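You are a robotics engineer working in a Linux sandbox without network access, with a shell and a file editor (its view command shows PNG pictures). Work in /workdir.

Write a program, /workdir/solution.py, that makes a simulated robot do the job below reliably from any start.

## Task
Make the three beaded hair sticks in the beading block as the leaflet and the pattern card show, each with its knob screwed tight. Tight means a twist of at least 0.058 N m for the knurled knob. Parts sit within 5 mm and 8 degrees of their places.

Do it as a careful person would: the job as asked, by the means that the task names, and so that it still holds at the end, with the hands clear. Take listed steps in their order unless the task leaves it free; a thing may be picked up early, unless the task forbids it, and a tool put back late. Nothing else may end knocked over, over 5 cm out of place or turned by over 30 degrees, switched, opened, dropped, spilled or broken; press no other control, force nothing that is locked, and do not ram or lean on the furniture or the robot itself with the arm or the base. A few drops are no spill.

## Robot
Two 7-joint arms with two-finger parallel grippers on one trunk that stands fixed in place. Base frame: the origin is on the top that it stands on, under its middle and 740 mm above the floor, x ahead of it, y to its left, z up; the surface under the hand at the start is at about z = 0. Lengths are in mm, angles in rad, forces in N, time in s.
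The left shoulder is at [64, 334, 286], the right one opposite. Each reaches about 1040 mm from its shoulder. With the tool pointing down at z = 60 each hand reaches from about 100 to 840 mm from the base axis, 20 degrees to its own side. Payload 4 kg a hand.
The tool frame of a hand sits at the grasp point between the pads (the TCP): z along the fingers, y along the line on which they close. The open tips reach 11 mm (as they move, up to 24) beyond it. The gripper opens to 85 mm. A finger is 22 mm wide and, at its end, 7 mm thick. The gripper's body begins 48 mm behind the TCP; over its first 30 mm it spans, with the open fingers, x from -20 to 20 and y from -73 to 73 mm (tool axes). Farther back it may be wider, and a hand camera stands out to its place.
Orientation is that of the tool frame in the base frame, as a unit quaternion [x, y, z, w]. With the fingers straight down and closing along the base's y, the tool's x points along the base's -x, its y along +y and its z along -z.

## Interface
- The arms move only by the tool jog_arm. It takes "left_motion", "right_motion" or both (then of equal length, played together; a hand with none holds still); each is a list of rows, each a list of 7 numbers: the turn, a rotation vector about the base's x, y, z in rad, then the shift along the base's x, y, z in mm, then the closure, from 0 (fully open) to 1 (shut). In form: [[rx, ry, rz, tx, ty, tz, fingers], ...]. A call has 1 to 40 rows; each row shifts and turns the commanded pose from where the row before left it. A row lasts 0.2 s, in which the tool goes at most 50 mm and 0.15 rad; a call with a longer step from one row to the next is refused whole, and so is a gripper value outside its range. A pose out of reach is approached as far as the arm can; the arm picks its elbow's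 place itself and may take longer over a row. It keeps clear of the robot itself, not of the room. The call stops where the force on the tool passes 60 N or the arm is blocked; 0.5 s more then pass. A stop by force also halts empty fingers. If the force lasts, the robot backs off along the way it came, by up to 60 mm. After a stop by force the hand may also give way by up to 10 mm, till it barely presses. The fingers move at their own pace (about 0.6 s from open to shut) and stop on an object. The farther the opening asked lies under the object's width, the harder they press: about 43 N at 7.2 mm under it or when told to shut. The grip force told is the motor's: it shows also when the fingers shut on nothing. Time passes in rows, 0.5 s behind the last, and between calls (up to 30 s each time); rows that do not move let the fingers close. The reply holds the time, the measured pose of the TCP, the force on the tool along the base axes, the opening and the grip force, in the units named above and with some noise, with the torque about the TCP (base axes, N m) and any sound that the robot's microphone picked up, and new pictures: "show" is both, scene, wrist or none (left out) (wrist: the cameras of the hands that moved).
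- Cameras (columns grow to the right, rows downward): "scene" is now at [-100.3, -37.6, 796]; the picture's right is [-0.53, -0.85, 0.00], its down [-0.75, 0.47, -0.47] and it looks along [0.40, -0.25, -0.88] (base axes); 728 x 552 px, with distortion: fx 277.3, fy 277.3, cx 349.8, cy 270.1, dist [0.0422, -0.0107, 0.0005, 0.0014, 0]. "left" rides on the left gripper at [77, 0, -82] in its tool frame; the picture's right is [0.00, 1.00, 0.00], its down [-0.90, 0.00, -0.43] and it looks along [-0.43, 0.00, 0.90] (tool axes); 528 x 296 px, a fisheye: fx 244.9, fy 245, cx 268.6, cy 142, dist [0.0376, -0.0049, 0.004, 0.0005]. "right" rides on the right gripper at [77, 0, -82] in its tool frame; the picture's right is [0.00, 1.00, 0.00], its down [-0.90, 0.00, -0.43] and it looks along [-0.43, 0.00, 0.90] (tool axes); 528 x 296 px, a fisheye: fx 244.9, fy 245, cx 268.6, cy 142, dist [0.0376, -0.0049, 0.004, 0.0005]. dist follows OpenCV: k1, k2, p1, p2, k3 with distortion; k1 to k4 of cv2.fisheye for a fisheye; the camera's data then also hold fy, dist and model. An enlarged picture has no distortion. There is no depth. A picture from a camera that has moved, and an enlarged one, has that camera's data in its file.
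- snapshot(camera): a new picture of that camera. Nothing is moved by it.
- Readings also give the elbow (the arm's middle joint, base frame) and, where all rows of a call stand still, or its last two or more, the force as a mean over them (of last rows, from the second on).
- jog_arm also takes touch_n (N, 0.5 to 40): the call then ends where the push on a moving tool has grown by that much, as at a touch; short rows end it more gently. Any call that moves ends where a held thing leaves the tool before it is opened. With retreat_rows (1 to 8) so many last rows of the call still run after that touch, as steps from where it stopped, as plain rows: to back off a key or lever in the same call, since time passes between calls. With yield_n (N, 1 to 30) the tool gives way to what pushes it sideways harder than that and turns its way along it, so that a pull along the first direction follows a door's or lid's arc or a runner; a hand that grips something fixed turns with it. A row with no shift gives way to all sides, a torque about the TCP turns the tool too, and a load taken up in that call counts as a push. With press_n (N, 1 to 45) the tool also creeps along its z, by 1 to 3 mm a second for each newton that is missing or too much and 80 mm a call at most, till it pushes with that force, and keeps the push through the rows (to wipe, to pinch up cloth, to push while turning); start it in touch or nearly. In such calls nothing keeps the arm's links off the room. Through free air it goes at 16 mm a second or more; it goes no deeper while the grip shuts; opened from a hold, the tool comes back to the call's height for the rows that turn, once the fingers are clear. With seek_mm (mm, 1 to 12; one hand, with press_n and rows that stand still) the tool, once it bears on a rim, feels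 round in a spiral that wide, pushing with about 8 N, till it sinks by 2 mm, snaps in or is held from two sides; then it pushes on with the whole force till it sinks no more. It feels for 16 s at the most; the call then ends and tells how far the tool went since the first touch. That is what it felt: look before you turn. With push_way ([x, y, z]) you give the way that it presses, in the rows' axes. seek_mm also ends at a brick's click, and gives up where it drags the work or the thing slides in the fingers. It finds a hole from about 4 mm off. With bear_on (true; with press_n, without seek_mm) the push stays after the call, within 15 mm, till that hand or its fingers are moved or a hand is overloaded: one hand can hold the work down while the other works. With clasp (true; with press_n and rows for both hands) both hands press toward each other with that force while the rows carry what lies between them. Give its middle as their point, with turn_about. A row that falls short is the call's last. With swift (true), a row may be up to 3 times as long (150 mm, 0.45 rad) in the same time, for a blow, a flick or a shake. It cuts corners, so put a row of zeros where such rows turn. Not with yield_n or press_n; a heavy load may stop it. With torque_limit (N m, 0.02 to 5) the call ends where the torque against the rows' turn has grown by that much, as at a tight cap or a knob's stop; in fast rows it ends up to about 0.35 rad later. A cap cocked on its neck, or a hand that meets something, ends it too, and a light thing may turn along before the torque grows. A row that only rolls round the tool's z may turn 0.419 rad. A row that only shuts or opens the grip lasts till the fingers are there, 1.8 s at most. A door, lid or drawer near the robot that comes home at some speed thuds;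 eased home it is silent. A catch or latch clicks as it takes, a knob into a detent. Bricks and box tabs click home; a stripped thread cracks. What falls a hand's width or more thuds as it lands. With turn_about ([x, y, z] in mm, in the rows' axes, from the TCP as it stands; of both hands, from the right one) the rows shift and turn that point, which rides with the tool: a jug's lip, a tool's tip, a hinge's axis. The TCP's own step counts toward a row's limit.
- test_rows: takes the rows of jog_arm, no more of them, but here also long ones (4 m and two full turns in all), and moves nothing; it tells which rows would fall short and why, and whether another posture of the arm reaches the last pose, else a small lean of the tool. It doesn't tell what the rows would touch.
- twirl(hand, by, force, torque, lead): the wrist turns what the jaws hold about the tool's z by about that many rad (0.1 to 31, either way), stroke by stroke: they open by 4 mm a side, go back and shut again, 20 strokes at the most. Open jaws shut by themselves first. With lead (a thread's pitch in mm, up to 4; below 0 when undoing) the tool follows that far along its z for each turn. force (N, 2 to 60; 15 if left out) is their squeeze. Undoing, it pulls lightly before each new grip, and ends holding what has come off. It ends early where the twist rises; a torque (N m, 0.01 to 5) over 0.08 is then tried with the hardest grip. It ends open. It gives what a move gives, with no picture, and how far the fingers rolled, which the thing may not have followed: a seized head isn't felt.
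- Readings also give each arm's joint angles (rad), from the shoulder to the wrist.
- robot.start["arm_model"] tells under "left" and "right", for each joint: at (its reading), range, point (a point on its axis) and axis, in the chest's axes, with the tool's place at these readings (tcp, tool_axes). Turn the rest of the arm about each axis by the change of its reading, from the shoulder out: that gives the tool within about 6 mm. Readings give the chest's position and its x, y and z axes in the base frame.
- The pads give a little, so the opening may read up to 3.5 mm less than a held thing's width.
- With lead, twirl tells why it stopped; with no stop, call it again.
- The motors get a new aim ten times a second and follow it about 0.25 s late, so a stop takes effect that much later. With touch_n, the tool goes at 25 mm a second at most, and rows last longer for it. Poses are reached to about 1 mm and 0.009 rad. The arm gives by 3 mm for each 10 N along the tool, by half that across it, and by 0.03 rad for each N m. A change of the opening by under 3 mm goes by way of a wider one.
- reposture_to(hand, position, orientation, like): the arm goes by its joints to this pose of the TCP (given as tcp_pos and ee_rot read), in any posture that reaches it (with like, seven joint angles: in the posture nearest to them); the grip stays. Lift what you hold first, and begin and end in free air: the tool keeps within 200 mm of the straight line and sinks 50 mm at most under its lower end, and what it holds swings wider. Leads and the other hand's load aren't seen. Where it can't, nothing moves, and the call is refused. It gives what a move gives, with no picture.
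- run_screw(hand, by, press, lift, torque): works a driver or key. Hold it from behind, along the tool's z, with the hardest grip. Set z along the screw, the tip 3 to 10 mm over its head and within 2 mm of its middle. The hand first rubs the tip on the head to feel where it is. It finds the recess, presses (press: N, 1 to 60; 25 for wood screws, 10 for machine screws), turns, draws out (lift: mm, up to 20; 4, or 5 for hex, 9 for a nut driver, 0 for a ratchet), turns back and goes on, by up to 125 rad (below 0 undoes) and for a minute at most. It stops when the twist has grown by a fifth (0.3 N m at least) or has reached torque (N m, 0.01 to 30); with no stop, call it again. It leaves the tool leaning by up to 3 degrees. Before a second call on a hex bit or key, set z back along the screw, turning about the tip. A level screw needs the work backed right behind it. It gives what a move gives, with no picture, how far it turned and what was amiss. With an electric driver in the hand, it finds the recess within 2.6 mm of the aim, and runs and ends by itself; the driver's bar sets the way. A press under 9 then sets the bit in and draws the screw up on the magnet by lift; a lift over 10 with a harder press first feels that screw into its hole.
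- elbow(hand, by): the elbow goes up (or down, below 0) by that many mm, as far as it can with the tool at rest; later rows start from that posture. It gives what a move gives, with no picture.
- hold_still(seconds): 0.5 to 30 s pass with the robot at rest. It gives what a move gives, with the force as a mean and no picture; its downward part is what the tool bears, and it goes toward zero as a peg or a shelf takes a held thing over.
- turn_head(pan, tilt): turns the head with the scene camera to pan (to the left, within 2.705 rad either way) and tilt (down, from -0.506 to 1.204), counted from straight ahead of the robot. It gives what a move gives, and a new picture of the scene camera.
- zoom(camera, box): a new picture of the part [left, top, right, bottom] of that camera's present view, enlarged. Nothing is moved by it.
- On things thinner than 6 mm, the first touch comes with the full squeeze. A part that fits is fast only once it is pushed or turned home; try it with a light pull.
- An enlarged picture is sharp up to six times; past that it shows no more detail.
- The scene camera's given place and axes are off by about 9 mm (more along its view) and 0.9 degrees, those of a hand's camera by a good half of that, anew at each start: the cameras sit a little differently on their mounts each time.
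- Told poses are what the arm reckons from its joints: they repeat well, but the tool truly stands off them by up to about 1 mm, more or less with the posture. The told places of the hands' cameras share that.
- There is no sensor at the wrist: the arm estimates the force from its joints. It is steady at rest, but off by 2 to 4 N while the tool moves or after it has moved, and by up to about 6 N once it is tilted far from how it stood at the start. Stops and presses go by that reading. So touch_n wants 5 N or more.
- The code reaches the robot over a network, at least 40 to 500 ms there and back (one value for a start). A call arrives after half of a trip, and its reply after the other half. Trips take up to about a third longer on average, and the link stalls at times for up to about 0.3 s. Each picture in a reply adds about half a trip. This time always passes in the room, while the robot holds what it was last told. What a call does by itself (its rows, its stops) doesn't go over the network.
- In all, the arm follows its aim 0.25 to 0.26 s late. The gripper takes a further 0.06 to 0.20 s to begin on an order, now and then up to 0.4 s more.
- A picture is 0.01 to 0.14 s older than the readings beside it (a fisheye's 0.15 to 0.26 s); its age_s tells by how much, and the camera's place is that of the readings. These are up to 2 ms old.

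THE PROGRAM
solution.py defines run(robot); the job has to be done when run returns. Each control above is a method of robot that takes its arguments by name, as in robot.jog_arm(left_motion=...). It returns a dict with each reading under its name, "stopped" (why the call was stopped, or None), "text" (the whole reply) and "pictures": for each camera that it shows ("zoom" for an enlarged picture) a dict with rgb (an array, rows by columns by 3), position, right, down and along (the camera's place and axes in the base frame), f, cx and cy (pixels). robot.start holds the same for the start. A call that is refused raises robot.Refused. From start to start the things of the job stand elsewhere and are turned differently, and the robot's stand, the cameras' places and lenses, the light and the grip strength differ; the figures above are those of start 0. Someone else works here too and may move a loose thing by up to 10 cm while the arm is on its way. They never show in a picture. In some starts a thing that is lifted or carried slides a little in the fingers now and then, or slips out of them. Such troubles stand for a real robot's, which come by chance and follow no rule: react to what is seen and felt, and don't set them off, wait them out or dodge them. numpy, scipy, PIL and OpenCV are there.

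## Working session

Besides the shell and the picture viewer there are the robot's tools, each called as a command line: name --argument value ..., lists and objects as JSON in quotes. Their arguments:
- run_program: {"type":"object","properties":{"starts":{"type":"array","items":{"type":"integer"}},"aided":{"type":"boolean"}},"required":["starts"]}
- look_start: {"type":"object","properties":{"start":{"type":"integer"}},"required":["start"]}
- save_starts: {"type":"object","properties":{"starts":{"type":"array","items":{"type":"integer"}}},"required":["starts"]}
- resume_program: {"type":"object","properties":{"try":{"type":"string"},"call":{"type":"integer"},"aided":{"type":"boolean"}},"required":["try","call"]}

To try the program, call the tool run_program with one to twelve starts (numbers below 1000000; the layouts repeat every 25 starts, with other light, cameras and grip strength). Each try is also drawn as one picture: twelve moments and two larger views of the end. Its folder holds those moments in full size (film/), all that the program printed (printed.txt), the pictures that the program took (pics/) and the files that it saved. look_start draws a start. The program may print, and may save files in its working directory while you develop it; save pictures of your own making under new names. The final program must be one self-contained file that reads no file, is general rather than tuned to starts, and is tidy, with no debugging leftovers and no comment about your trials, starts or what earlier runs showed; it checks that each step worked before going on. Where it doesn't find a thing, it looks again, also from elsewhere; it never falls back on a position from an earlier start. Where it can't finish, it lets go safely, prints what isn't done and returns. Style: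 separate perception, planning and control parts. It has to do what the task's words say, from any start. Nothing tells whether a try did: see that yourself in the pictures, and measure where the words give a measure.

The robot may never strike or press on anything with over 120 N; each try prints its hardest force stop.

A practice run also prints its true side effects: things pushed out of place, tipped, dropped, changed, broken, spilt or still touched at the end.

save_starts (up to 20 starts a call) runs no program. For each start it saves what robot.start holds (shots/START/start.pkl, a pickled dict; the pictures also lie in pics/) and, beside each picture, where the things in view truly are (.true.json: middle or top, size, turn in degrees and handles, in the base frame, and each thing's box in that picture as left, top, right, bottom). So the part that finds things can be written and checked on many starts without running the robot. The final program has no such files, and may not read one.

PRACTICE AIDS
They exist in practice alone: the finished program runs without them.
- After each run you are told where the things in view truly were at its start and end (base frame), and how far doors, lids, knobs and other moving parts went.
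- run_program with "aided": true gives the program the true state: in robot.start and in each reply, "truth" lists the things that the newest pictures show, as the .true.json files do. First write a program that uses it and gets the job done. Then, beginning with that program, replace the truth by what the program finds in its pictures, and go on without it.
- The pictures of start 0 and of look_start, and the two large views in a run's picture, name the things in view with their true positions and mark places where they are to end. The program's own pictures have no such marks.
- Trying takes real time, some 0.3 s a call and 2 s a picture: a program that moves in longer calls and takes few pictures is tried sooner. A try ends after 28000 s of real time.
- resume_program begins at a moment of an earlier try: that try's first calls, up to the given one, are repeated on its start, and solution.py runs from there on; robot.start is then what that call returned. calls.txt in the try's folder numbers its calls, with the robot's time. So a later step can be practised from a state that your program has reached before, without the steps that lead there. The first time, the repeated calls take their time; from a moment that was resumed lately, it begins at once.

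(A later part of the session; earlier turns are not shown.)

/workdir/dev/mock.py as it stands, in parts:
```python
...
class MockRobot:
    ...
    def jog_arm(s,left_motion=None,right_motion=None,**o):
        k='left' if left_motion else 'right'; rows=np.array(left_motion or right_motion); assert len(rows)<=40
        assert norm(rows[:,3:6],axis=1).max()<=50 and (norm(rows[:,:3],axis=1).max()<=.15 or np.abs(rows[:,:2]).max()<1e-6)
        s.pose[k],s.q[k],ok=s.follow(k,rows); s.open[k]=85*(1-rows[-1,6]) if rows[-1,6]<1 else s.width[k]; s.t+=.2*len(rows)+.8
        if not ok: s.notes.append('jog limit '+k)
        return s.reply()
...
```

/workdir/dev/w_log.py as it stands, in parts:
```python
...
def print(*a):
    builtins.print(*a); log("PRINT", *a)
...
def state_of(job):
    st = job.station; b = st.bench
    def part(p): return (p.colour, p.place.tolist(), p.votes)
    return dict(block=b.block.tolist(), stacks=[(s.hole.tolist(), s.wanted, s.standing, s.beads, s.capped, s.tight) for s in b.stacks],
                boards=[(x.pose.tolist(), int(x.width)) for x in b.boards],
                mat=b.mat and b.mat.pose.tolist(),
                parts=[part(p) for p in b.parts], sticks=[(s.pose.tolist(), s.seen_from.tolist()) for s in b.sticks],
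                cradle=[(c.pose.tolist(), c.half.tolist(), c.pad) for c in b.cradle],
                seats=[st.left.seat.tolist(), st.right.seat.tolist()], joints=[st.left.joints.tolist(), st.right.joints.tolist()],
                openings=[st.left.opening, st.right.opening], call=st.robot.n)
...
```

```bash
cd /workdir; sed -i 's/s.standing, s.beads, s.capped, s.tight) for/bool(s.standing), s.beads, bool(s.capped), bool(s.tight)) for/' dev/w_log.py; cat dev/feas_a.txt dev/feas_b.txt; awk '/==== STEP add_knob/{f=1} f' runs/026_start1/log.txt | cut -c1-230 | head -90
```

```text
== layout 0 15
   yellow 8 [580. -64.] ['l-25c17', 'LEFT:None', 'LEFT:None']
   green 8 [ 482. -201.] ['l-12c11', 'l-12c11', 'l-12c11']
   brass 7 [ 485. -243.] ['l-12c11']
   white 7 [ 399. -159.] ['l-25c13']
   red 6 [ 293. -111.] ['l48c21']
== layout 1 15
   white 8 [ 405. -147.] ['l-25c13']
== layout 2 15
   brass 9 [454. -93.] ['l-35c15']
   red 8 [ 499. -168.] ['l-12c11']
   green 8 [ 429. -200.] ['l-25c12', 'l-25c12', 'l-25c12']
   blue 8 [ 501. -104.] ['l-25c11', 'l58c18', 'l-25c12']
   yellow 7 [ 365. -104.] ['l48c18', 'l58c18', 'l58c18']
   teal 5 [349.  27.] ['l25c14', 'l-35c17', 'l-35c16']
   brass 2 [517. 148.] ['LEFT:None']
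== layout 3 15
   brass 8 [396. -98.] ['l-35c15']
   purple 8 [ 477. -131.] ['l-12c10']
   red 4 [283. -93.] ['l36c20']
== layout 4 15
   green 9 [ 473. -256.] ['l-12c11', 'l-12c11', 'l-12c11']
   brass 8 [ 515. -165.] ['l-12c11']
   red 8 [ 420. -162.] ['l-25c13']
   white 8 [ 404. -100.] ['l-35c16']
   pink 7 [ 366. -149.] ['l-35c13']
== layout 5 15
   pink 7 [ 384. -224.] ['l-35c12']
   white 7 [ 442. -129.] ['l-25c12']
== layout 6 15
   blue 10 [ 445. -168.] ['l-25c12', 'l-25c11', 'l-25c11']
   yellow 7 [ 356. -150.] ['l-35c14', 'l-35c14', 'l-35c14']
   white 6 [ 400. -124.] ['l-35c13']
   red 5 [334.  24.] ['l-12c14']
== layout 7 15
   green 9 [ 429. -195.] ['l-25c12', 'l-25c12', 'l-25c12']
   red 7 [ 378. -191.] ['l-35c14']
== layout 8 15
   teal 10 [ 443. -142.] ['l-25c12', 'l-25c11', 'l-25c15']
   pink 10 [ 448. -191.] ['l-25c11']
   brass 8 [406. -94.] ['l-35c17']
   white 7 [473. -98.] ['l-25c13']
== layout 9 15
   teal 9 [397. -89.] ['l58c19', 'LEFT:None', 'l58c18']
   brass 8 [ 504. -176.] ['l-12c11']
   purple 4 [353. -99.] ['l48c19']
== layout 10 15
   yellow 8 [ 405. -110.] ['l-35c15', 'l-35c13', 'l58c18']
   teal 8 [ 507. -190.] ['l-12c10', 'l-12c10', 'l-12c10']
   teal 7 [ 340. -135.] ['l68c26', 'l48c16', 'LEFT:None']
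   blue 5 [284.   4.] ['l-25c12', 'l-25c12', 'l-12c11']
== layout 11 15
   yellow 9 [ 454. -225.] ['l-25c12', 'l-25c12', 'l-25c12']
   yellow 8 [ 501. -118.] ['l-12c12', 'l-12c12', 'l-25c11']
   purple 8 [ 495. -206.] ['l-12c10']
   white 8 [ 488. -159.] ['l-12c11']
==== STEP add_knob [array([354.9, -39.9,  50. ])] t 895.9
 572 t= 900.5 cpu= 0.2 repos r [] [ 888.4 -121.9  206.7] o=22.8 F=[ 0.2 -1.6 -0.7] q=[-0.66, 0.82, 0.03, 0.93, -0.02, 1.4, 1.74] dq=0.03 reach<take<fetch<add_knob
 573 t= 900.5 cpu= 0.0 test_ r [2] reach<take<fetch<add_knob
 574 t= 902.0 cpu= 0.0 jog_a r [1] [ 888.2 -121.6  206.9] o=27.7 F=[ 1.1 -1.3 -0.7] open_to<reach<take<fetch<add_knob
 575 t= 903.2 cpu= 0.0 hold_ r [0.5] [ 888.3 -121.5  206.9] o=27.7 F=[ 1.2 -1.4 -0.9] wait<close_up<examine<take<fetch<add_knob
 576 t= 903.2 cpu= 0.0 zoom r [[223, 49, 311, 137]] close_up<examine<take<fetch<add_knob
      * is_shown (True, 'brass', 0.54, 'brass', array([ 889.2, -121.6,    7.5]), 'TRUE knurled knob [ 649.1 -247.5    8. ] tilt 0 yaw -39.0')
      * measure_part ('brass', array([ 888.3, -121.2,    7. ]), ('brass', 'q=0.60 at=[ 889.2 -121.6    7.5] axis=[0.0, 0.0, 1.0]'), 'TRUE knurled knob [ 649.1 -247.5    8. ] tilt 0 yaw -39.0')
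 577 t= 903.2 cpu= 1.2 test_ r [2] reach<take<fetch<add_knob
 578 t= 906.9 cpu= 0.0 jog_a r [1] [ 888.2 -121.6  206.8] o=25.7 F=[ 1.1 -1.4 -0.9] open_to<reach<take<fetch<add_knob
 579 t= 908.4 cpu= 0.0 jog_a r [3] [ 888.9 -122.    81. ] o=25.7 F=[ 0.9 -0.7 -1.8] glide<reach<take<fetch<add_knob
 580 t= 909.7 cpu= 0.0 hold_ r [0.5] [ 889.  -121.8   81.5] o=25.7 F=[ 0.6 -0.1 -2.2] wait<close_up<examine<take<fetch<add_knob
 581 t= 909.7 cpu= 0.0 zoom r [[223, 92, 311, 180]] close_up<examine<take<fetch<add_knob
      * is_shown (True, 'brass', 0.6, 'brass', array([ 889.3, -122.1,    7.5]), 'TRUE knurled knob [ 649.1 -247.5    8. ] tilt 0 yaw -39.0')
      * measure_part ('brass', array([ 889.2, -121.6,    7.5]), ('brass', 'q=0.66 at=[ 889.3 -122.1    7.5] axis=[0.0, 0.0, 1.0]'), 'TRUE knurled knob [ 649.1 -247.5    8. ] tilt 0 yaw -39.0')
 582 t= 909.7 cpu= 1.2 test_ r [2] reach<take<fetch<add_knob
 583 t= 912.6 cpu= 0.0 jog_a r [1] [ 889.  -121.9   81.4] o=25.7 F=[ 1.   0.2 -2.3] glide<reach<take<fetch<add_knob
 584 t= 915.8 cpu= 0.0 jog_a r [12, 8] [ 889.2 -121.7   25.7] o=25.7 F=[ 2.5 -2.4 -1.4] feel_to<pick_up<take<fetch<add_knob
 585 t= 917.1 cpu= 0.0 jog_a r [1] [ 889.3 -121.7   25.9] o=13.2 F=[ 2.8 -2.  -1. ] grip<pick_up<take<fetch<add_knob
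 586 t= 919.1 cpu= 0.0 jog_a r [6] [ 889.3 -122.2  196.4] o=13.2 F=[ 1.6 -1.2 -3.1] glide<pick_up<take<fetch<add_knob
 587 t= 926.6 cpu= 0.0 repos r [] [ 520.1 -189.8  200.2] o=13.2 F=[ 1.  -0.8 -0.9] q=[-0.85, 0.27, 0.69, 2.23, -0.63, 1.25, -0.43] dq=0.03 reach<go_to<rest<add_knob
 588 t= 931.9 cpu= 0.7 repos l [] [335.9  31.5 258.2] o=60.4 F=[-1.9  0.1  1.6] q=[0.86, 0.52, 0.01, 1.63, -0.97, 0.96, -1.31] dq=0.01 reach<add_knob
 589 t= 931.9 cpu= 0.0 test_ l [2] reach<add_knob
 590 t= 933.7 cpu= 0.0 jog_a l [1] [335.7  31.4 258.5] o=28.4 F=[-1.4 -0.4  1.3] open_to<reach<add_knob
 591 t= 935.4 cpu= 0.0 jog_a l [4] [347.1 -12.  107.9] o=28.4 F=[-1.2  0.6  1.2] glide<reach<add_knob
 592 t= 937.6 cpu= 0.0 jog_a l [7, 10] [353.1 -34.3  85.9] o=28.4 F=[-1.8 -0.3  1. ] feel_to<add_knob
 593 t= 944.4 cpu= 0.2 repos r [] [355.3 -39.7 261. ] o=13.2 F=[ 0.5 -0.2 -2.5] q=[0.28, -0.29, -0.01, 2.24, -0.0, 1.19, 1.02] dq=0.02 reach<come_over<screw_on<add_knob
 594 t= 944.4 cpu= 0.0 test_ r [2] reach<come_over<screw_on<add_knob
 595 t= 945.8 cpu= 0.0 jog_a r [1] [356.4 -43.4 226.4] o=13.2 F=[ 1.9 -0.7  0. ] glide<sight<put_on<start<screw_on<add_knob
 596 t= 947.1 cpu= 0.0 hold_ r [0.5] [356.3 -42.8 226.2] o=13.2 F=[ 3.2 -1.2 -0.8] wait<close_up<sight<put_on<start<screw_on<add_knob
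 597 t= 947.1 cpu= 0.0 zoom r [[222, 120, 310, 208]] close_up<sight<put_on<start<screw_on<add_knob
      * measure_held (array([-0.4,  0. , 18.4]), 'q=0.67 at=[-0.5  0.3 18.4] axis=[-0.0, 0.0, -1.0]', array([356.9, -43.1, 207.8]), 'TRUE hexagon bead [353.6 -45.3 160. ] tilt 2 yaw 165.0')
      * measure_tip (array([353.6, -45.7, 173. ]), array([ -1.3,  -5.8, 123. ]), 'TRUE hair stick [354.3 -41.7  89. ] tilt 2 yaw -60.0')
 598 t= 949.4 cpu= 0.2 jog_a r [4] [352.8 -45.6 204.3] o=13.2 F=[1.  0.2 0.1] glide<line_up<put_on<start<screw_on<add_knob
 599 t= 952.8 cpu= 0.0 jog_a r [13, 6] [353.4 -45.4 195.6] o=13.2 F=[ 2.3  0.1 -1.6] STOP stopped in row 13 (right hand): the force on the tool change feel_to<put_on<start<screw_on<add_knob
 600 t= 954.4 cpu= 0.0 jog_a r [4] [353.7 -40.  195.7] o=13.2 F=[ 0.9 -1.2 -3. ] glide<start<screw_on<add_knob
 601 t= 955.8 cpu= 0.0 jog_a l [1] [352.8 -33.9  86. ] o=7.3 F=[-2.2  0.3  0.1] grip<hold<start<screw_on<add_knob
 602 t= 961.9 cpu= 0.0 jog_a r [26] [354.5 -39.7 195.3] o=13.2 F=[ 1.4  0.4 -1.3] glide<start<screw_on<add_knob
 603 t= 963.1 cpu= 0.0 jog_a r [1] [354.8 -40.6 195.2] o=28.4 F=[ 2.2 -0.5 -0.8] open_to<find_knob<run_down<screw_on<add_knob
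 604 t= 964.9 cpu= 0.0 jog_a r [4] [355.4 -40.3 195.8] o=28.1 F=[ 1.2 -1.8 -1.1] find_knob<run_down<screw_on<add_knob
 605 t= 966.2 cpu= 0.0 hold_ r [0.5] [355.4 -40.3 195.8] o=28.1 F=[ 0.9 -1.2 -0.3] wait<close_up<find_knob<run_down<screw_on<add_knob
 606 t= 966.2 cpu= 0.0 zoom r [[221, 131, 309, 219]] close_up<find_knob<run_down<screw_on<add_knob
 607 t= 968.6 cpu= 0.0 jog_a r [4] [354.8 -40.4 195.7] o=28.4 F=[ 1.4 -0.9 -1.6] find_knob<run_down<screw_on<add_knob
 608 t= 970.0 cpu= 0.0 hold_ r [0.5] [354.8 -40.4 195.5] o=28.4 F=[ 1.4 -1.  -1.9] wait<close_up<find_knob<run_down<screw_on<add_knob
 609 t= 970.0 cpu= 0.0 zoom r [[222, 132, 310, 220]] close_up<find_knob<run_down<screw_on<add_knob
      * is_shown (True, 'brass', 0.5, 'brass', array([354.2, -39.4, 177.7]), 'TRUE hexagon bead [354.3 -38.9 160. ] tilt 0 yaw 164.0')
 610 t= 972.1 cpu= 0.2 jog_a r [3] [354.1 -39.3 194.4] o=28.1 F=[ 1.7 -1.7 -1.9] glide<line_up<run_down<screw_on<add_knob
 611 t= 981.2 cpu= 0.0 jog_a r [26] [354.3 -39.2 194.6] o=18.8 F=[ 1.6 -1.6 -0.8] run_down<screw_on<add_knob
 612 t= 990.5 cpu= 0.0 jog_a r [26] [354.3 -39.2 194.7] o=18.8 F=[ 2.1 -1.1 -0.9] run_down<screw_on<add_knob
 613 t=1000.2 cpu= 0.0 jog_a r [26] [354.7 -39.2 194.9] o=18.8 F=[ 2.6 -1.9 -1.5] run_down<screw_on<add_knob
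 614 t=1009.9 cpu= 0.0 jog_a r [26] [354.2 -39.1 194.5] o=18.8 F=[ 2.6 -1.9 -1.3] run_down<screw_on<add_knob
 615 t=1019.4 cpu= 0.0 jog_a r [26] [354.5 -39.1 194.9] o=18.8 F=[ 2.  -1.7 -1.1] run_down<screw_on<add_knob
 616 t=1029.2 cpu= 0.0 jog_a r [26] [354.3 -39.1 195.4] o=18.8 F=[ 0.2 -2.9 -2.8] run_down<screw_on<add_knob
 617 t=1038.8 cpu= 0.0 jog_a r [26] [354.3 -39.2 195. ] o=18.8 F=[ 2.  -0.4  0.1] run_down<screw_on<add_knob
 618 t=1048.6 cpu= 0.0 jog_a r [26] [354.3 -39.2 195. ] o=19.5 F=[ 1.8 -2.  -0.6] run_down<screw_on<add_knob
 619 t=1064.6 cpu= 0.0 twirl r [4, 25, 0.08990000000000001, 0.7] [354.5 -39.2 195. ] o=20.1 F=[ 1.7 -1.9 -2.4] STOP the twist at the wrist rose to the torque asked for | fingers rolled: 0.908 twirl<tighten<screw_on<add_knob
 620 t=1065.8 cpu= 0.0 jog_a r [1] [354.5 -39.2 194.9] o=28.1 F=[ 1.4 -1.8 -2.8] open_to<find_knob<screw_on<add_knob
 621 t=1067.3 cpu= 0.0 jog_a r [3] [354.4 -38.9 195.3] o=28.1 F=[ 2.3 -0.5 -1.6] find_knob<screw_on<add_knob
 622 t=1068.7 cpu= 0.0 hold_ r [0.5] [354.5 -39.  195.2] o=28.1 F=[ 2.2 -1.4 -2.4] wait<close_up<find_knob<screw_on<add_knob
 623 t=1068.7 cpu= 0.0 zoom r [[223, 130, 311, 218]] close_up<find_knob<screw_on<add_knob
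 624 t=1070.9 cpu= 0.0 jog_a r [4] [354.2 -39.5 195. ] o=28.1 F=[ 1.4 -2.  -0.5] find_knob<screw_on<add_knob
 625 t=1072.1 cpu= 0.0 hold_ r [0.5] [354.4 -39.5 195.1] o=28.1 F=[ 1.9 -1.7 -0.5] wait<close_up<find_knob<screw_on<add_knob
 626 t=1072.1 cpu= 0.0 zoom r [[221, 131, 309, 219]] close_up<find_knob<screw_on<add_knob
      * is_shown (True, 'brass', 0.46, 'brass', array([353.8, -38.4, 173.8]), 'TRUE hexagon bead [353.6 -38.2 160. ] tilt 1 yaw 149.0')
 627 t=1074.0 cpu= 0.2 jog_a r [1] [354.4 -39.5 195.1] o=22.1 F=[ 2.  -1.9 -0.5] open_to<screw_on<add_knob
 628 t=1075.4 cpu= 0.0 jog_a r [3] [354.3 -39.  260.2] o=22.1 F=[ 0.4 -1.3 -0.9] glide<rise<screw_on<add_knob
 629 t=1077.1 cpu= 0.0 jog_a l [1] [353.1 -34.1  85.9] o=28.1 F=[-2.  -0.9  0.8] open_to<add_knob
 630 t=1081.0 cpu= 0.0 repos r [] [ 550.1 -189.9  239.6] o=22.1 F=[ 1.9 -1.9  0.6] q=[-1.92, 0.23, -0.73, 2.05, -0.35, 1.16, -1.0] dq=0.11 reach<go_to<rest<add_knob
 631 t=1082.4 cpu= 0.0 jog_a r [1] [ 549.8 -189.6  239.6] o=60.1 F=[ 1.4 -0.7 -1. ] open_to<reach<go_to<rest<add_knob
 632 t=1085.0 cpu= 0.0 jog_a l [9] [335.6  32.2 259.3] o=28.1 F=[-1.8  0.  -0.9] glide<add_knob
Traceback (most recent call last):
  File "solution.py", line 2456, in guarded
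    try: f(Proxy(robot))
         ~^^^^^^^^^^^^^^
  File "solution.py", line 2351, in run
    job.build()
    ~~~~~~~~~^^
  File "solution.py", line 2324, in build
    persist(station, functools.partial(self.screwing.add_knob, stack), 8)
    ~~~~~~~^^^^^^^^^^^^^^^^^^^^^^^^^^^^^^^^^^^^^^^^^^^^^^^^^^^^^^^^^^^^^^
  File "solution.py", line 2445, in persist
    save_state(JOB)
    ~~~~~~~~~~^^^^^
  File "solution.py", line 2418, in save_state
    with open("states.jsonl", "a") as f: f.write(json.dumps(state_of(job)) + "\n")
                                                 ~~~~~~~~~~^^^^^^^^^^^^^^^
```

```bash
cd /workdir; awk '/==== STEP add_knob/{f=1} f' runs/026_start9/log.txt | grep -E "PRINT|twirl|is_shown|measure_tip|measure_held|grip<hold|feel_to|glide<start|line_up" | cut -c1-200 | sed 's/<screw_on<add_knob//; s/ cpu= *[0-9.]*//' | head -60; echo; awk '/==== STEP add_knob/{f=1} f' runs/026_start17/log.txt | grep -E "PRINT|twirl|is_shown|measure_tip|measure_held|grip<hold|feel_to|glide<start|line_up" | cut -c1-200 | sed 's/<screw_on<add_knob//; s/ cpu= *[0-9.]*//' | tail -12
```

```text
      * is_shown (True, 'brass', 0.63, 'brass', array([ 760.1, -233.7,    7.5]), 'TRUE knurled knob [697.2 -70.7  16. ] tilt 0 yaw -110.0')
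      * is_shown (True, 'brass', 0.63, 'brass', array([ 760.1, -233.8,    7.5]), 'TRUE knurled knob [697.2 -70.7  16. ] tilt 0 yaw -110.0')
 527 t= 777.8 jog_a r [12, 8] [ 760.1 -234.4   25.7] o=25.9 F=[-1.1  0.6  0. ] feel_to<pick_up<take<fetch<add_knob
 535 t= 795.2 jog_a l [7, 10] [349.7 -35.8  85.1] o=27.5 F=[-2.   0.9 -0.3] feel_to<add_knob
      * measure_held (array([-0.6,  0. , 18.3]), 'q=0.68 at=[-0.9  0.1 18.3] axis=[0.0, 0.0, -1.0]', array([357.1, -43. , 207.6]), 'TRUE hexagon bead [358.5 -38.9 160. ] tilt 1 yaw -75.0')
      * measure_tip (array([358.1, -39.7, 173. ]), array([  3.4,  -0.7, 123. ]), 'TRUE hair stick [356.4 -39.6  89. ] tilt 1 yaw -50.0')
 541 t= 806.1 jog_a r [4] [357.3 -39.5 204. ] o=13.1 F=[ 0.2  0.7 -0.1] glide<line_up<put_on<start
 542 t= 807.1 jog_a r [1] [357.5 -38.5 204. ] o=13.1 F=[-0.2 -0.8 -0.6] glide<line_up<put_on<start
 543 t= 810.4 jog_a r [13, 6] [358.1 -38.  195.4] o=13.1 F=[-2.6  0.1  0.8] STOP stopped in row 13 (right hand): the force on the tool change feel_to<put_on<start
 544 t= 811.6 jog_a r [3] [354.  -39.  195.3] o=13.1 F=[-0.1  0.4 -1. ] glide<start
 545 t= 812.8 jog_a l [1] [349.5 -36.6  85.1] o=7.2 F=[-2.1  0.3 -1. ] grip<hold<start
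 546 t= 818.7 jog_a r [26] [354.8 -40.  194.9] o=13.1 F=[-0.5  2.4 -0.6] glide<start
      * is_shown (True, 'brass', 0.55, 'brass', array([354.9, -39.2, 178.3]), 'TRUE hexagon bead [355.7 -38.9 160. ] tilt 0 yaw -76.0')
 554 t= 827.5 jog_a r [3] [355.3 -39.5 194.9] o=28.4 F=[-1.   0.3  1. ] glide<line_up<run_down
 563 t= 926.2 twirl r [4, 25, 0.08990000000000001, 0.7] [354.8 -39.2 195.4] o=21.2 F=[-1.   0.1 -0.4] | fingers rolled: 3.997 twirl<tighten
 564 t= 949.0 twirl r [4, 25, 0.08990000000000001, 0.7] [353.8 -39.  195.4] o=21.2 F=[-1.5 -0.2  1. ] | fingers rolled: 3.997 twirl<tighten
 565 t= 980.1 twirl r [4, 25, 0.08990000000000001, 0.7] [354.  -38.5 195.6] o=21.2 F=[ 0.2 -0.1 -1.1] | fingers rolled: 3.997 twirl<tighten
 566 t=1003.4 twirl r [4, 25, 0.08990000000000001, 0.7] [353.1 -38.3 195.5] o=21.2 F=[-0.5  0.4  1. ] | fingers rolled: 3.997 twirl<tighten
 567 t=1026.9 twirl r [4, 25, 0.08990000000000001, 0.7] [353.  -39.  195.6] o=21.2 F=[-0.6  0.7 -0.1] | fingers rolled: 3.997 twirl<tighten
 568 t=1049.6 twirl r [4, 25, 0.08990000000000001, 0.7] [353.1 -39.1 195.3] o=21.2 F=[-1.3  0.4 -1.3] | fingers rolled: 3.997 twirl<tighten
PRINT trying again: the knob does not get tight
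 578 t=1068.0 jog_a l [7, 10] [349.7 -36.1  84.5] o=28.1 F=[-3.3 -0.4 -0.2] feel_to<add_knob
 582 t=1077.1 jog_a l [1] [349.5 -36.6  84.8] o=7.2 F=[-4.8 -1.  -0.8] grip<hold
      * is_shown (True, 'brass', 0.46, 'brass', array([352.5, -36.8, 174.8]), 'TRUE hexagon bead [352.1 -36.8 160. ] tilt 2 yaw 25.0')
 590 t=1087.5 jog_a r [8] [351.8 -37.3 195.1] o=28.1 F=[-0.2  0.5 -0.4] glide<line_up<run_down
 591 t=1088.3 jog_a r [1] [352.9 -36.4 195.1] o=28.1 F=[ 0.  -0.5  0.4] glide<line_up<run_down
 600 t=1190.6 twirl r [4, 25, 0.08990000000000001, 0.7] [350.9 -35.6 194.9] o=21.2 F=[-0.8  0.6  0.3] | fingers rolled: 3.997 twirl<tighten
 601 t=1214.3 twirl r [4, 25, 0.08990000000000001, 0.7] [349.7 -34.7 195.2] o=21.2 F=[-0.8  0.6 -1.1] | fingers rolled: 3.997 twirl<tighten
 602 t=1248.1 twirl r [4, 25, 0.08990000000000001, 0.7] [349.5 -35.2 195. ] o=21.2 F=[-0.6  0.1 -0.2] | fingers rolled: 3.997 twirl<tighten
 603 t=1272.4 twirl r [4, 25, 0.08990000000000001, 0.7] [349.5 -35.6 194.4] o=21.2 F=[-0.4 -1.3 -0.9] | fingers rolled: 3.997 twirl<tighten
 604 t=1296.7 twirl r [4, 25, 0.08990000000000001, 0.7] [349.  -35.2 194. ] o=21.2 F=[-1.  -0.1 -0.5] | fingers rolled: 3.997 twirl<tighten
 605 t=1319.7 twirl r [4, 25, 0.08990000000000001, 0.7] [349.2 -35.8 194.3] o=21.2 F=[-1.2 -0.7  0.4] | fingers rolled: 3.997 twirl<tighten
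PRINT trying again: the knob does not get tight
 615 t=1338.0 jog_a l [7, 10] [349.8 -36.1  84.5] o=28.1 F=[-2.1  0.1 -0.7] feel_to<add_knob
 619 t=1347.2 jog_a l [1] [349.5 -36.4  85. ] o=7.2 F=[-3.6 -1.  -0.1] grip<hold
      * is_shown (True, 'brass', 0.4, 'brass', array([350.4, -35.1, 175.2]), 'TRUE hexagon bead [350.7 -36.8 160. ] tilt 3 yaw 139.0')
 627 t=1357.3 jog_a r [8] [350.8 -35.7 195.5] o=28.4 F=[-0.6 -0.2  0.2] glide<line_up<run_down
 628 t=1358.2 jog_a r [1] [350.9 -34.5 195.4] o=28.4 F=[ 0.4 -0.2  0.3] glide<line_up<run_down
 637 t=1457.2 twirl r [4, 25, 0.08990000000000001, 0.7] [351.1 -34.5 194.8] o=21.2 F=[-0.7  0.2 -0.3] STOP the twist at the wrist rose to the torque asked for | fingers rolled: 1.466 twirl<ti
      * is_shown (True, 'brass', 0.49, 'brass', array([350. , -36.6, 174.9]), 'TRUE hexagon bead [350.  -37.5 160. ] tilt 2 yaw 64.0')

 589 t= 956.5 jog_a l [7, 10] [353.  -33.7  84.4] o=28.4 F=[-0.5  1.7  2.7] feel_to<add_knob
      * measure_held (array([ 0.2,  0. , 18.3]), 'q=0.64 at=[-0.4  0.2 18.3] axis=[-0.0, -0.0, -1.0]', array([357.2, -43.7, 207.4]), 'TRUE hexagon bead [352.8 -44.5 160. ] tilt 2 yaw 105.0')
      * measure_tip (array([352. , -44.9, 173. ]), array([ -2.8,  -5.4, 123. ]), 'TRUE hair stick [353.6 -42.4  89. ] tilt 2 yaw -61.0')
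 595 t= 968.6 jog_a r [4] [351.4 -44.7 204.1] o=13.2 F=[-1.7 -0.2  2.2] glide<line_up<put_on<start
 596 t= 972.0 jog_a r [13, 6] [351.9 -44.2 195.7] o=13.2 F=[0.8 0.  0.9] STOP stopped in row 13 (right hand): the force on the tool change feel_to<put_on<start
 597 t= 973.6 jog_a r [4] [354.  -40.  195.7] o=13.2 F=[-1.1  0.7  0.7] glide<start
 598 t= 975.1 jog_a l [1] [353.1 -33.6  84.8] o=7.7 F=[-2.7  2.2  2.1] grip<hold<start
 599 t= 981.1 jog_a r [26] [354.7 -39.6 195.1] o=13.2 F=[-0.3  1.   0.4] glide<start
      * is_shown (True, 'brass', 0.54, 'brass', array([354.8, -39.3, 177.5]), 'TRUE hexagon bead [355.  -39.6 160. ] tilt 0 yaw 106.0')
 607 t= 991.6 jog_a r [3] [354.6 -39.  195.4] o=27.9 F=[-1.4 -0.6 -0.7] glide<line_up<run_down
 616 t=1079.0 twirl r [4, 25, 0.08990000000000001, 0.7] [354.6 -38.8 195. ] o=20.0 F=[-1.3  0.3 -0.5] STOP the twist at the wrist rose to the torque asked for | fingers rolled: 0.035 twirl<ti
      * is_shown (True, 'brass', 0.48, 'brass', array([354.5, -38.6, 173.8]), 'TRUE hexagon bead [355.  -39.6 160. ] tilt 0 yaw 104.0')
```

```bash
cd /workdir; cut -c1-260 runs/020_start0/printed.txt | head -60; sed -n '/^def run/,$p' runs/020_start0/solution.py | head -60
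```

```text
start [ 328.7 -385.9  195.9] [ 0.8 -1.2  0.5] 0.31 13.6 5.2 [-1.23   1.862] 233.8 None []
stroke [ 328.6 -385.7  195.6] [ 0.7  0.5 -0.7] 0.21 18.7 0.2 [-1.197  1.911] 243.6 None []
stroke [ 328.6 -385.8  195.6] [0.  0.  1.7] 0.05 18.7 0.1 [-1.218  1.897] 253.4 None []
stroke [ 328.2 -385.9  195.7] [ 0.4 -1.1  1.5] 0.22 19.6 0.1 [-1.173  1.934] 263.4 None []
stroke [ 328.6 -385.6  195.7] [ 2.4  2.3 -2.2] 0.06 18.7 0.1 [-1.171  1.934] 273.1 None []
    16 [('hair', [328.0, -385.0, 89.0], -14.0, [5.0, 173.0]), ('disc', [329.0, -385.0, 162.0], 137.0, [157.0, 166.0]), ('knur', [329.0, -385.0, 175.0], -7.0, [168.0, 183.0])]
turn [ 329.4 -385.2  195. ] [-0.1  1.   0.2] 0.31 13.6 4.0 [ 1.061 -1.967] 278.5 None []
back [ 328.6 -385.5  195.7] [-0.6 -0.8  0.3] 0.34 18.7 0.0 [-1.148  1.957] 284.0 None []
turn [ 329.4 -385.4  194.9] [ 0.   3.4 -0.8] 0.2 13.6 3.5 [ 1.065 -1.993] 289.2 None []
back [ 328.5 -386.2  195.6] [0.2 1.2 1.1] 0.25 18.7 0.1 [-1.169  1.939] 294.4 None []
turn [ 329.3 -385.5  194.6] [-0.8  3.   1. ] 0.15 13.6 4.4 [ 1.058 -1.962] 299.9 None []
back [ 328.6 -385.4  196.1] [ 0.7  0.5 -1.1] 0.13 18.7 0.1 [-1.14   1.962] 305.1 None []
    16 [('hair', [328.0, -385.0, 89.0], -14.0, [5.0, 173.0]), ('disc', [329.0, -385.0, 162.0], 137.0, [157.0, 166.0]), ('knur', [329.0, -385.0, 174.0], -99.0, [166.0, 181.0])]
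turn [ 329.1 -385.3  194.9] [0.  0.7 0.8] 0.21 13.6 5.3 [ 1.079 -1.993] 310.4 None []
back [ 328.7 -385.8  195.7] [ 1.6 -1.1  0.7] 0.1 18.7 0.0 [-1.182  1.923] 315.6 None []
    16 [('hair', [328.0, -385.0, 89.0], -14.0, [5.0, 173.0]), ('disc', [329.0, -385.0, 161.0], 137.0, [157.0, 166.0]), ('knur', [329.0, -385.0, 173.0], 29.0, [166.0, 181.0])]
twirl 0.060 [ 328.8 -386.   195.5] [-1.1  2.   0.1] 0.09 21.1 0.1 [-1.136  1.751] 327.5 the twist at the wrist rose to the torque asked for ['fingers rolled: 0.052', 'strokes: 2']
    16 [('hair', [328.0, -385.0, 89.0], -14.0, [5.0, 173.0]), ('disc', [329.0, -385.0, 161.0], 137.0, [157.0, 166.0]), ('knur', [328.0, -385.0, 173.0], 16.0, [166.0, 181.0])]
twirl 0.075 [ 328.8 -385.9  195.4] [1.  0.2 0.8] 0.2 21.1 0.1 [-1.1    1.625] 339.3 the twist at the wrist rose to the torque asked for ['fingers rolled: 0.035', 'strokes: 2']
    16 [('hair', [328.0, -385.0, 89.0], -13.0, [5.0, 173.0]), ('disc', [329.0, -385.0, 161.0], 137.0, [157.0, 166.0]), ('knur', [328.0, -385.0, 173.0], 6.0, [166.0, 181.0])]
twirl 0.075 [ 328.7 -386.   195.3] [1.5 1.  1.6] 0.23 21.1 0.1 [-1.086  1.597] 350.9 the twist at the wrist rose to the torque asked for ['fingers rolled: 0.017', 'strokes: 2']
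    16 [('hair', [328.0, -385.0, 89.0], -13.0, [5.0, 173.0]), ('disc', [329.0, -385.0, 161.0], 137.0, [157.0, 166.0]), ('knur', [328.0, -385.0, 173.0], 2.0, [166.0, 181.0])]
twirl 0.100 [ 328.6 -386.   195.2] [-0.9  1.6  1.6] -0.17 21.1 0.1 [-1.051  1.459] 362.7 the twist at the wrist rose to the torque asked for ['fingers rolled: 0.035', 'strokes: 2']
    16 [('hair', [328.0, -385.0, 89.0], -13.0, [5.0, 173.0]), ('disc', [329.0, -385.0, 161.0], 137.0, [157.0, 166.0])]
twirl 0.140 [ 328.5 -386.   195.1] [ 0.3  0.7 -0.3] -0.13 21.1 0.1 [-1.009  1.283] 375.2 the twist at the wrist rose to the torque asked for ['fingers rolled: 0.035', 'strokes: 2']
    16 [('hair', [328.0, -385.0, 89.0], -12.0, [5.0, 173.0]), ('disc', [329.0, -385.0, 161.0], 138.0, [157.0, 166.0]), ('knur', [329.0, -385.0, 173.0], -20.0, [166.0, 181.0])]
twirl 0.200 [ 328.4 -383.6  195.3] [ 0.1 -0.4 -0.6] 0.3 20.9 0.0 [-0.407 -0.581] 384.9 None ['fingers rolled: 2.007', 'strokes: 2']
    16 [('hair', [329.0, -385.0, 89.0], -104.0, [5.0, 173.0]), ('disc', [329.0, -384.0, 161.0], 44.0, [157.0, 166.0]), ('knur', [329.0, -384.0, 173.0], -118.0, [166.0, 181.0])]
twirl 0.300 [ 328.3 -384.1  195. ] [-0.9  0.1 -0.7] 0.14 20.0 0.0 [-0.098 -2.534] 394.5 None ['fingers rolled: 2.007', 'strokes: 2']
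    16 [('hair', [328.0, -385.0, 89.0], 152.0, [5.0, 173.0]), ('disc', [328.0, -384.0, 161.0], -61.0, [157.0, 166.0]), ('knur', [329.0, -385.0, 173.0], 136.0, [166.0, 181.0])]
def run(robot):
    R = Hand(robot, 'right'); R.closure = 1.0; L = Hand(robot, 'left'); L.closure = 1.
    def show(r): print('   ', len(r.get('truth', [])), [(t['name'][:4], t['centre'], t['yaw'], t['foot_top_z']) for t in r.get('truth', []) if t['centre'][2] > 50 and t['name'][:4] in ('hair', 'knur', 'disc')])
    OPEN, GRIP = 1 - 19 / 85, 1 - 11.6 / 85
    robot.turn_head(pan=2.0, tilt=0.); robot.zoom(camera='left', box=[0, 0, 20, 20])
    def look(): show(robot.zoom(camera='right', box=[254, 160, 284, 190]))
    def rep(tag, r): print(tag, R.p, R.force, r['right_moment'][2], R.opening, r['right_grasp_force'], R.q[[0, 6]], r['t'], r['stopped'], extra(r))
    r = R.jog([[0, 0, 0, 0, 0, 0, OPEN]] + [[0, 0, .4, 0, 0, 0, OPEN]] * 3 + [[0, 0, 0, 0, 0, 0, GRIP]]); rep('start', r)
    for k in range(4):
        rows = [[0, 0, 0, 0, 0, 0, GRIP]] + [[0, 0, -.41, 0, 0, 0, GRIP]] * 12 + [[0, 0, 0, 0, 0, 0, OPEN]] + [[0, 0, .41, 0, 0, 0, OPEN]] * 12
        r = R.jog(rows, swift=bool(k % 2)); rep('stroke', r)
    look()
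    for k in range(4):
        rows = [[0, 0, 0, 0, 0, 0, GRIP]] + [[0, 0, -.41, 0, 0, -.1, GRIP]] * 12 + [[0, 0, 0, 0, 0, 0, OPEN]] + [[0, 0, .41, 0, 0, 0.05, OPEN]] * 12
        r = R.jog(rows[:13]); rep('turn', r); r = R.jog(rows[13:]); rep('back', r)
        if k > 1: look()
    for tq in (0.06, 0.075, 0.075, 0.1, 0.14, 0.2, 0.3):
        r = R.take(robot.twirl(hand='right', by=2, force=25, torque=tq, lead=0.7)); rep('twirl %.3f' % tq, r)
        look()
```

```bash
cd /workdir; cat > solution.py <<'E'
def run(robot):
    shut = [[0, 0, 0, 0, 0, 0, 1]] * 3
    r = robot.jog_arm(left_motion=shut, right_motion=shut)
    print(r["left_grasp_force"], r["right_grasp_force"], r["left_opening"], r["right_opening"])
E
awk '/==== STEP add_bead/{n++} n>=5' runs/026_start0/log.txt | cut -c1-250 | sed 's/ cpu= *\([0-9.]*\)/ c\1/' | head -40
```

```text
==== STEP add_bead [array([430.7, -40.4,  50. ])] t 425.2
 287 t= 425.2 c0.3 test_ r [3] reach<take<fetch<add_bead
 288 t= 426.5 c0.0 jog_a r [1] [351.4 -36.3 260.6] o=27.5 F=[1.1 0.2 0.8] open_to<reach<take<fetch<add_bead
 289 t= 429.1 c0.0 jog_a r [6] [580.1 -63.1 207.1] o=27.5 F=[-0.3  0.3 -0.1] glide<reach<take<fetch<add_bead
 290 t= 430.1 c0.0 hold_ r [0.5] [580.  -63.1 207. ] o=27.5 F=[-0.2  0.3 -0.1] wait<close_up<examine<take<fetch<add_bead
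 291 t= 430.1 c0.0 zoom r [[227, 53, 315, 141]] close_up<examine<take<fetch<add_bead
      * is_shown (True, 'yellow', 0.64, 'yellow', array([579.2, -64. ,   7.8]), 'TRUE hexagon bead [579.1 -64.3   8. ] tilt 90 yaw -155.0')
      * measure_part ('yellow', array([580.4, -63.9,   7. ]), ('yellow', 'q=0.74 at=[579.2 -64.    7.8] axis=[-0.64, 0.77, 0.0]'), 'TRUE hexagon bead [579.1 -64.3   8. ] tilt 90 yaw -155.0')
 292 t= 435.0 c0.5 repos r [] [680.5 -73.3 167.2] o=27.5 F=[-0.8  2.   1.8] q=[-0.62, 0.84, -0.01, 1.22, -0.14, 1.68, -0.24] dq=0.01 reach<take<fetch<add_bead
 293 t= 435.0 c0.0 test_ r [2] reach<take<fetch<add_bead
 294 t= 436.4 c0.0 jog_a r [1] [681.1 -73.1 167.5] o=30.4 F=[-0.9  1.9  2.9] open_to<reach<take<fetch<add_bead
 295 t= 437.6 c0.0 jog_a r [3] [615.  -66.8  73.1] o=30.4 F=[-1.6  0.4  0.2] glide<reach<take<fetch<add_bead
 296 t= 438.7 c0.0 hold_ r [0.5] [615.2 -67.   73.6] o=30.4 F=[-1.2  0.5 -0.2] wait<close_up<examine<take<fetch<add_bead
 297 t= 438.7 c0.0 zoom r [[228, 93, 316, 181]] close_up<examine<take<fetch<add_bead
      * is_shown (True, 'yellow', 0.57, 'yellow', array([579.1, -64.2,   7.8]), 'TRUE hexagon bead [579.1 -64.3   8. ] tilt 90 yaw -155.0')
      * measure_part ('yellow', array([579.2, -64. ,   7.8]), ('yellow', 'q=0.69 at=[579.1 -64.2   7.8] axis=[-0.63, 0.78, 0.0]'), 'TRUE hexagon bead [579.1 -64.3   8. ] tilt 90 yaw -155.0')
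 298 t= 438.7 c0.5 test_ r [2] reach<take<fetch<add_bead
 299 t= 440.3 c0.0 jog_a r [1] [615.5 -67.9  73.1] o=30.4 F=[-0.9  1.  -0.5] glide<reach<take<fetch<add_bead
 300 t= 443.1 c0.0 jog_a r [11, 8] [583.  -64.1  28.4] o=30.4 F=[-0.6  1.4  0.2] feel_to<pick_up<take<fetch<add_bead
 301 t= 444.2 c0.0 jog_a r [1] [583.9 -64.3  28.4] o=18.0 F=[-0.1  1.5 -0.2] grip<pick_up<take<fetch<add_bead
 302 t= 446.2 c0.0 jog_a r [6] [681.  -75.2 168.2] o=18.0 F=[-2.   0.2  0.9] glide<pick_up<take<fetch<add_bead
PRINT trying again: the right hand has no way to where it is needed
 303 t= 447.7 c0.4 hold_ r [0.5] [680.9 -75.  168. ] o=18.0 F=[-1.8  0.4  0.9] wait
PRINT trying again: the right hand has no way to where it is needed
 304 t= 449.2 c0.4 hold_ r [0.5] [680.9 -75.  168. ] o=18.0 F=[-1.9  0.4  0.9] wait
PRINT trying again: the right hand has no way to where it is needed
 305 t= 450.7 c0.4 hold_ r [0.5] [680.9 -75.  168. ] o=18.0 F=[-2.2  0.4  0.8] wait
PRINT trying again: the right hand has no way to where it is needed
 306 t= 452.2 c0.4 hold_ r [0.5] [680.9 -75.  168. ] o=18.0 F=[-2.1  0.5  0.9] wait
PRINT trying again: the right hand has no way to where it is needed
 307 t= 453.8 c0.4 hold_ r [0.5] [680.9 -75.  168. ] o=18.0 F=[-2.   0.2  1.1] wait
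PRINT trying again: the right hand has no way to where it is needed
 308 t= 455.2 c0.4 hold_ r [0.5] [680.9 -75.  168. ] o=18.0 F=[-2.1  0.6  1.1] wait
PRINT trying again: the right hand has no way to where it is needed
 309 t= 456.7 c0.4 hold_ r [0.5] [680.9 -75.  168. ] o=18.0 F=[-2.  1.  1.] wait
PRINT giving up: the right hand has no way to where it is needed
==== STEP put_down [] t 456.7
PRINT trying again: the right hand has no way to where it is needed
 310 t= 458.7 c0.9 hold_ r [0.5] [680.9 -75.  168. ] o=18.0 F=[-2.1  1.1  1.3] wait
PRINT the right hand stays where it is: the right hand has no way to where it is needed
```

run_program --starts '[0,9,1,17]'

```text
start 0: the program ran to its end; ended at 2 s after 1 calls; force stops 0; side effects: none; picture: runs/027_start0/film.png
truly, at the start (base frame, mm): hair stick middle [29.0, -210.0, 20.0], turned 45.0 degrees; cube bead middle [311.0, -245.0, 7.0], turned -130.0 degrees; disc bead middle [169.0, -393.0, 5.0], turned -77.0 degrees; barrel bead middle [288.0, -425.0, 7.0], turned -44.0 degrees; hexagon bead middle [364.0, -455.0, 8.0], turned -155.0 degrees; hair stick middle [63.0, -176.0, 20.0], turned 45.0 degrees; barrel bead middle [195.0, -552.0, 7.0], turned 27.0 degrees; hexagon bead middle [535.0, -750.0, 6.0], turned -71.0 degrees; cube bead middle [501.0, -459.0, 7.0], turned -56.0 degrees; disc bead middle [129.0, -284.0, 5.0], turned 165.0 degrees; hair stick middle [97.0, -142.0, 20.0], turned 45.0 degrees; disc bead middle [402.0, -446.0, 13.0], turned 44.0 degrees; cube bead middle [547.0, -474.0, 7.0], turned 110.0 degrees; hexagon bead middle [198.0, -482.0, 6.0], turned 57.0 degrees; barrel bead middle [630.0, -677.0, 7.0], turned -158.0 degrees; knurled knob middle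 [170.0, -514.0, 8.0], turned -144.0 degrees
truly, at the end (base frame, mm): hair stick middle [29.0, -210.0, 20.0], turned 45.0 degrees; cube bead middle [311.0, -245.0, 7.0], turned -130.0 degrees; disc bead middle [169.0, -393.0, 5.0], turned -77.0 degrees; barrel bead middle [288.0, -425.0, 7.0], turned -44.0 degrees; hexagon bead middle [364.0, -455.0, 8.0], turned -155.0 degrees; hair stick middle [63.0, -176.0, 20.0], turned 45.0 degrees; barrel bead middle [195.0, -552.0, 7.0], turned 27.0 degrees; hexagon bead middle [535.0, -750.0, 6.0], turned -71.0 degrees; cube bead middle [501.0, -459.0, 7.0], turned -56.0 degrees; disc bead middle [129.0, -284.0, 5.0], turned 165.0 degrees; hair stick middle [97.0, -142.0, 20.0], turned 45.0 degrees; disc bead middle [402.0, -446.0, 13.0], turned 44.0 degrees; cube bead middle [547.0, -474.0, 7.0], turned 110.0 degrees; hexagon bead middle [198.0, -482.0, 6.0], turned 57.0 degrees; barrel bead middle [630.0, -677.0, 7.0], turned -158.0 degrees; knurled knob middle [170.0, -514.0, 8.0], turned -144.0 degrees
34.8 34.4 0.0 0.0

start 9: the program ran to its end; ended at 2 s after 1 calls; force stops 0; side effects: none; picture: runs/027_start9/film.png
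truly, at the start (base frame, mm): hair stick middle [29.0, -210.0, 20.0], turned 45.0 degrees; cube bead middle [219.0, -347.0, 7.0], turned 125.0 degrees; disc bead middle [277.0, -479.0, 5.0], turned -53.0 degrees; barrel bead middle [473.0, -780.0, 7.0], turned 153.0 degrees; hexagon bead middle [701.0, -556.0, 6.0], turned -84.0 degrees; hair stick middle [63.0, -176.0, 20.0], turned 45.0 degrees; barrel bead middle [181.0, -321.0, 7.0], turned -121.0 degrees; hexagon bead middle [415.0, -329.0, 6.0], turned 117.0 degrees; cube bead middle [644.0, -698.0, 7.0], turned 124.0 degrees; disc bead middle [602.0, -540.0, 5.0], turned -64.0 degrees; hair stick middle [97.0, -142.0, 20.0], turned 45.0 degrees; disc bead middle [503.0, -464.0, 5.0], turned 0.0 degrees; cube bead middle [470.0, -388.0, 7.0], turned -95.0 degrees; hexagon bead middle [621.0, -597.0, 6.0], turned 18.0 degrees; barrel bead middle [354.0, -441.0, 7.0], turned -14.0 degrees; knurled knob middle [443.0, -543.0, 16.0], turned -110.0 degrees
truly, at the end (base frame, mm): hair stick middle [29.0, -210.0, 20.0], turned 45.0 degrees; cube bead middle [219.0, -347.0, 7.0], turned 125.0 degrees; disc bead middle [277.0, -479.0, 5.0], turned -53.0 degrees; barrel bead middle [473.0, -780.0, 7.0], turned 153.0 degrees; hexagon bead middle [701.0, -556.0, 6.0], turned -84.0 degrees; hair stick middle [63.0, -176.0, 20.0], turned 45.0 degrees; barrel bead middle [181.0, -321.0, 7.0], turned -121.0 degrees; hexagon bead middle [415.0, -329.0, 6.0], turned 117.0 degrees; cube bead middle [644.0, -698.0, 7.0], turned 124.0 degrees; disc bead middle [602.0, -540.0, 5.0], turned -64.0 degrees; hair stick middle [97.0, -142.0, 20.0], turned 45.0 degrees; disc bead middle [503.0, -464.0, 5.0], turned 0.0 degrees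; cube bead middle [470.0, -388.0, 7.0], turned -95.0 degrees; hexagon bead middle [621.0, -597.0, 6.0], turned 18.0 degrees; barrel bead middle [354.0, -441.0, 7.0], turned -14.0 degrees; knurled knob middle [443.0, -543.0, 16.0], turned -110.0 degrees
16.6 15.4 0.0 0.0

start 1: the program ran to its end; ended at 2 s after 1 calls; force stops 0; side effects: none; picture: runs/027_start1/film.png
truly, at the start (base frame, mm): hair stick middle [29.0, -210.0, 20.0], turned 45.0 degrees; cube bead middle [366.0, -676.0, 7.0], turned -113.0 degrees; disc bead middle [487.0, -438.0, 5.0], turned -91.0 degrees; barrel bead middle [405.0, -338.0, 7.0], turned 66.0 degrees; hexagon bead middle [553.0, -670.0, 6.0], turned -13.0 degrees; hair stick middle [63.0, -176.0, 20.0], turned 45.0 degrees; barrel bead middle [341.0, -465.0, 7.0], turned 161.0 degrees; hexagon bead middle [455.0, -408.0, 6.0], turned 97.0 degrees; cube bead middle [452.0, -519.0, 15.0], turned -36.0 degrees; disc bead middle [605.0, -551.0, 5.0], turned 34.0 degrees; hair stick middle [97.0, -142.0, 20.0], turned 45.0 degrees; disc bead middle [183.0, -391.0, 5.0], turned 108.0 degrees; cube bead middle [278.0, -204.0, 7.0], turned 17.0 degrees; hexagon bead middle [299.0, -478.0, 6.0], turned 64.0 degrees; barrel bead middle [626.0, -665.0, 7.0], turned 147.0 degrees; knurled knob middle [284.0, -634.0, 8.0], turned -39.0 degrees
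truly, at the end (base frame, mm): hair stick middle [29.0, -210.0, 20.0], turned 45.0 degrees; cube bead middle [366.0, -676.0, 7.0], turned -113.0 degrees; disc bead middle [487.0, -438.0, 5.0], turned -91.0 degrees; barrel bead middle [405.0, -338.0, 7.0], turned 66.0 degrees; hexagon bead middle [553.0, -670.0, 6.0], turned -13.0 degrees; hair stick middle [63.0, -176.0, 20.0], turned 45.0 degrees; barrel bead middle [341.0, -465.0, 7.0], turned 161.0 degrees; hexagon bead middle [455.0, -408.0, 6.0], turned 97.0 degrees; cube bead middle [452.0, -519.0, 15.0], turned -36.0 degrees; disc bead middle [605.0, -551.0, 5.0], turned 34.0 degrees; hair stick middle [97.0, -142.0, 20.0], turned 45.0 degrees; disc bead middle [183.0, -391.0, 5.0], turned 108.0 degrees; cube bead middle [278.0, -204.0, 7.0], turned 17.0 degrees; hexagon bead middle [299.0, -478.0, 6.0], turned 64.0 degrees; barrel bead middle [626.0, -665.0, 7.0], turned 147.0 degrees; knurled knob middle [284.0, -634.0, 8.0], turned -39.0 degrees
23.8 23.5 0.0 0.0

start 17: the program ran to its end; ended at 2 s after 1 calls; force stops 0; side effects: none; picture: runs/027_start17/film.png
truly, at the start (base frame, mm): hair stick middle [29.0, -210.0, 20.0], turned 45.0 degrees; cube bead middle [613.0, -654.0, 7.0], turned 6.0 degrees; disc bead middle [411.0, -522.0, 13.0], turned -40.0 degrees; barrel bead middle [415.0, -346.0, 7.0], turned -12.0 degrees; hexagon bead middle [297.0, -487.0, 6.0], turned -87.0 degrees; hair stick middle [63.0, -176.0, 20.0], turned 45.0 degrees; barrel bead middle [337.0, -634.0, 7.0], turned 36.0 degrees; hexagon bead middle [569.0, -545.0, 6.0], turned 114.0 degrees; cube bead middle [356.0, -305.0, 7.0], turned 64.0 degrees; disc bead middle [253.0, -420.0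, 5.0], turned 173.0 degrees; hair stick middle [97.0, -142.0, 20.0], turned 45.0 degrees; disc bead middle [460.0, -473.0, 9.0], turned 180.0 degrees; cube bead middle [505.0, -640.0, 15.0], turned -78.0 degrees; hexagon bead middle [322.0, -598.0, 6.0], turned 35.0 degrees; barrel bead middle [377.0, -723.0, 7.0], turned 171.0 degrees; knurled knob middle [234.0, -591.0, 8.0], turned 15.0 degrees
truly, at the end (base frame, mm): hair stick middle [29.0, -210.0, 20.0], turned 45.0 degrees; cube bead middle [613.0, -654.0, 7.0], turned 6.0 degrees; disc bead middle [411.0, -522.0, 13.0], turned -40.0 degrees; barrel bead middle [415.0, -346.0, 7.0], turned -12.0 degrees; hexagon bead middle [297.0, -487.0, 6.0], turned -87.0 degrees; hair stick middle [63.0, -176.0, 20.0], turned 45.0 degrees; barrel bead middle [337.0, -634.0, 7.0], turned 36.0 degrees; hexagon bead middle [569.0, -545.0, 6.0], turned 114.0 degrees; cube bead middle [356.0, -305.0, 7.0], turned 64.0 degrees; disc bead middle [253.0, -420.0, 5.0], turned 173.0 degrees; hair stick middle [97.0, -142.0, 20.0], turned 45.0 degrees; disc bead middle [460.0, -473.0, 9.0], turned 180.0 degrees; cube bead middle [505.0, -640.0, 15.0], turned -78.0 degrees; hexagon bead middle [322.0, -598.0, 6.0], turned 35.0 degrees; barrel bead middle [377.0, -723.0, 7.0], turned 171.0 degrees; knurled knob middle [234.0, -591.0, 8.0], turned 15.0 degrees
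35.8 36.0 0.0 0.0
```

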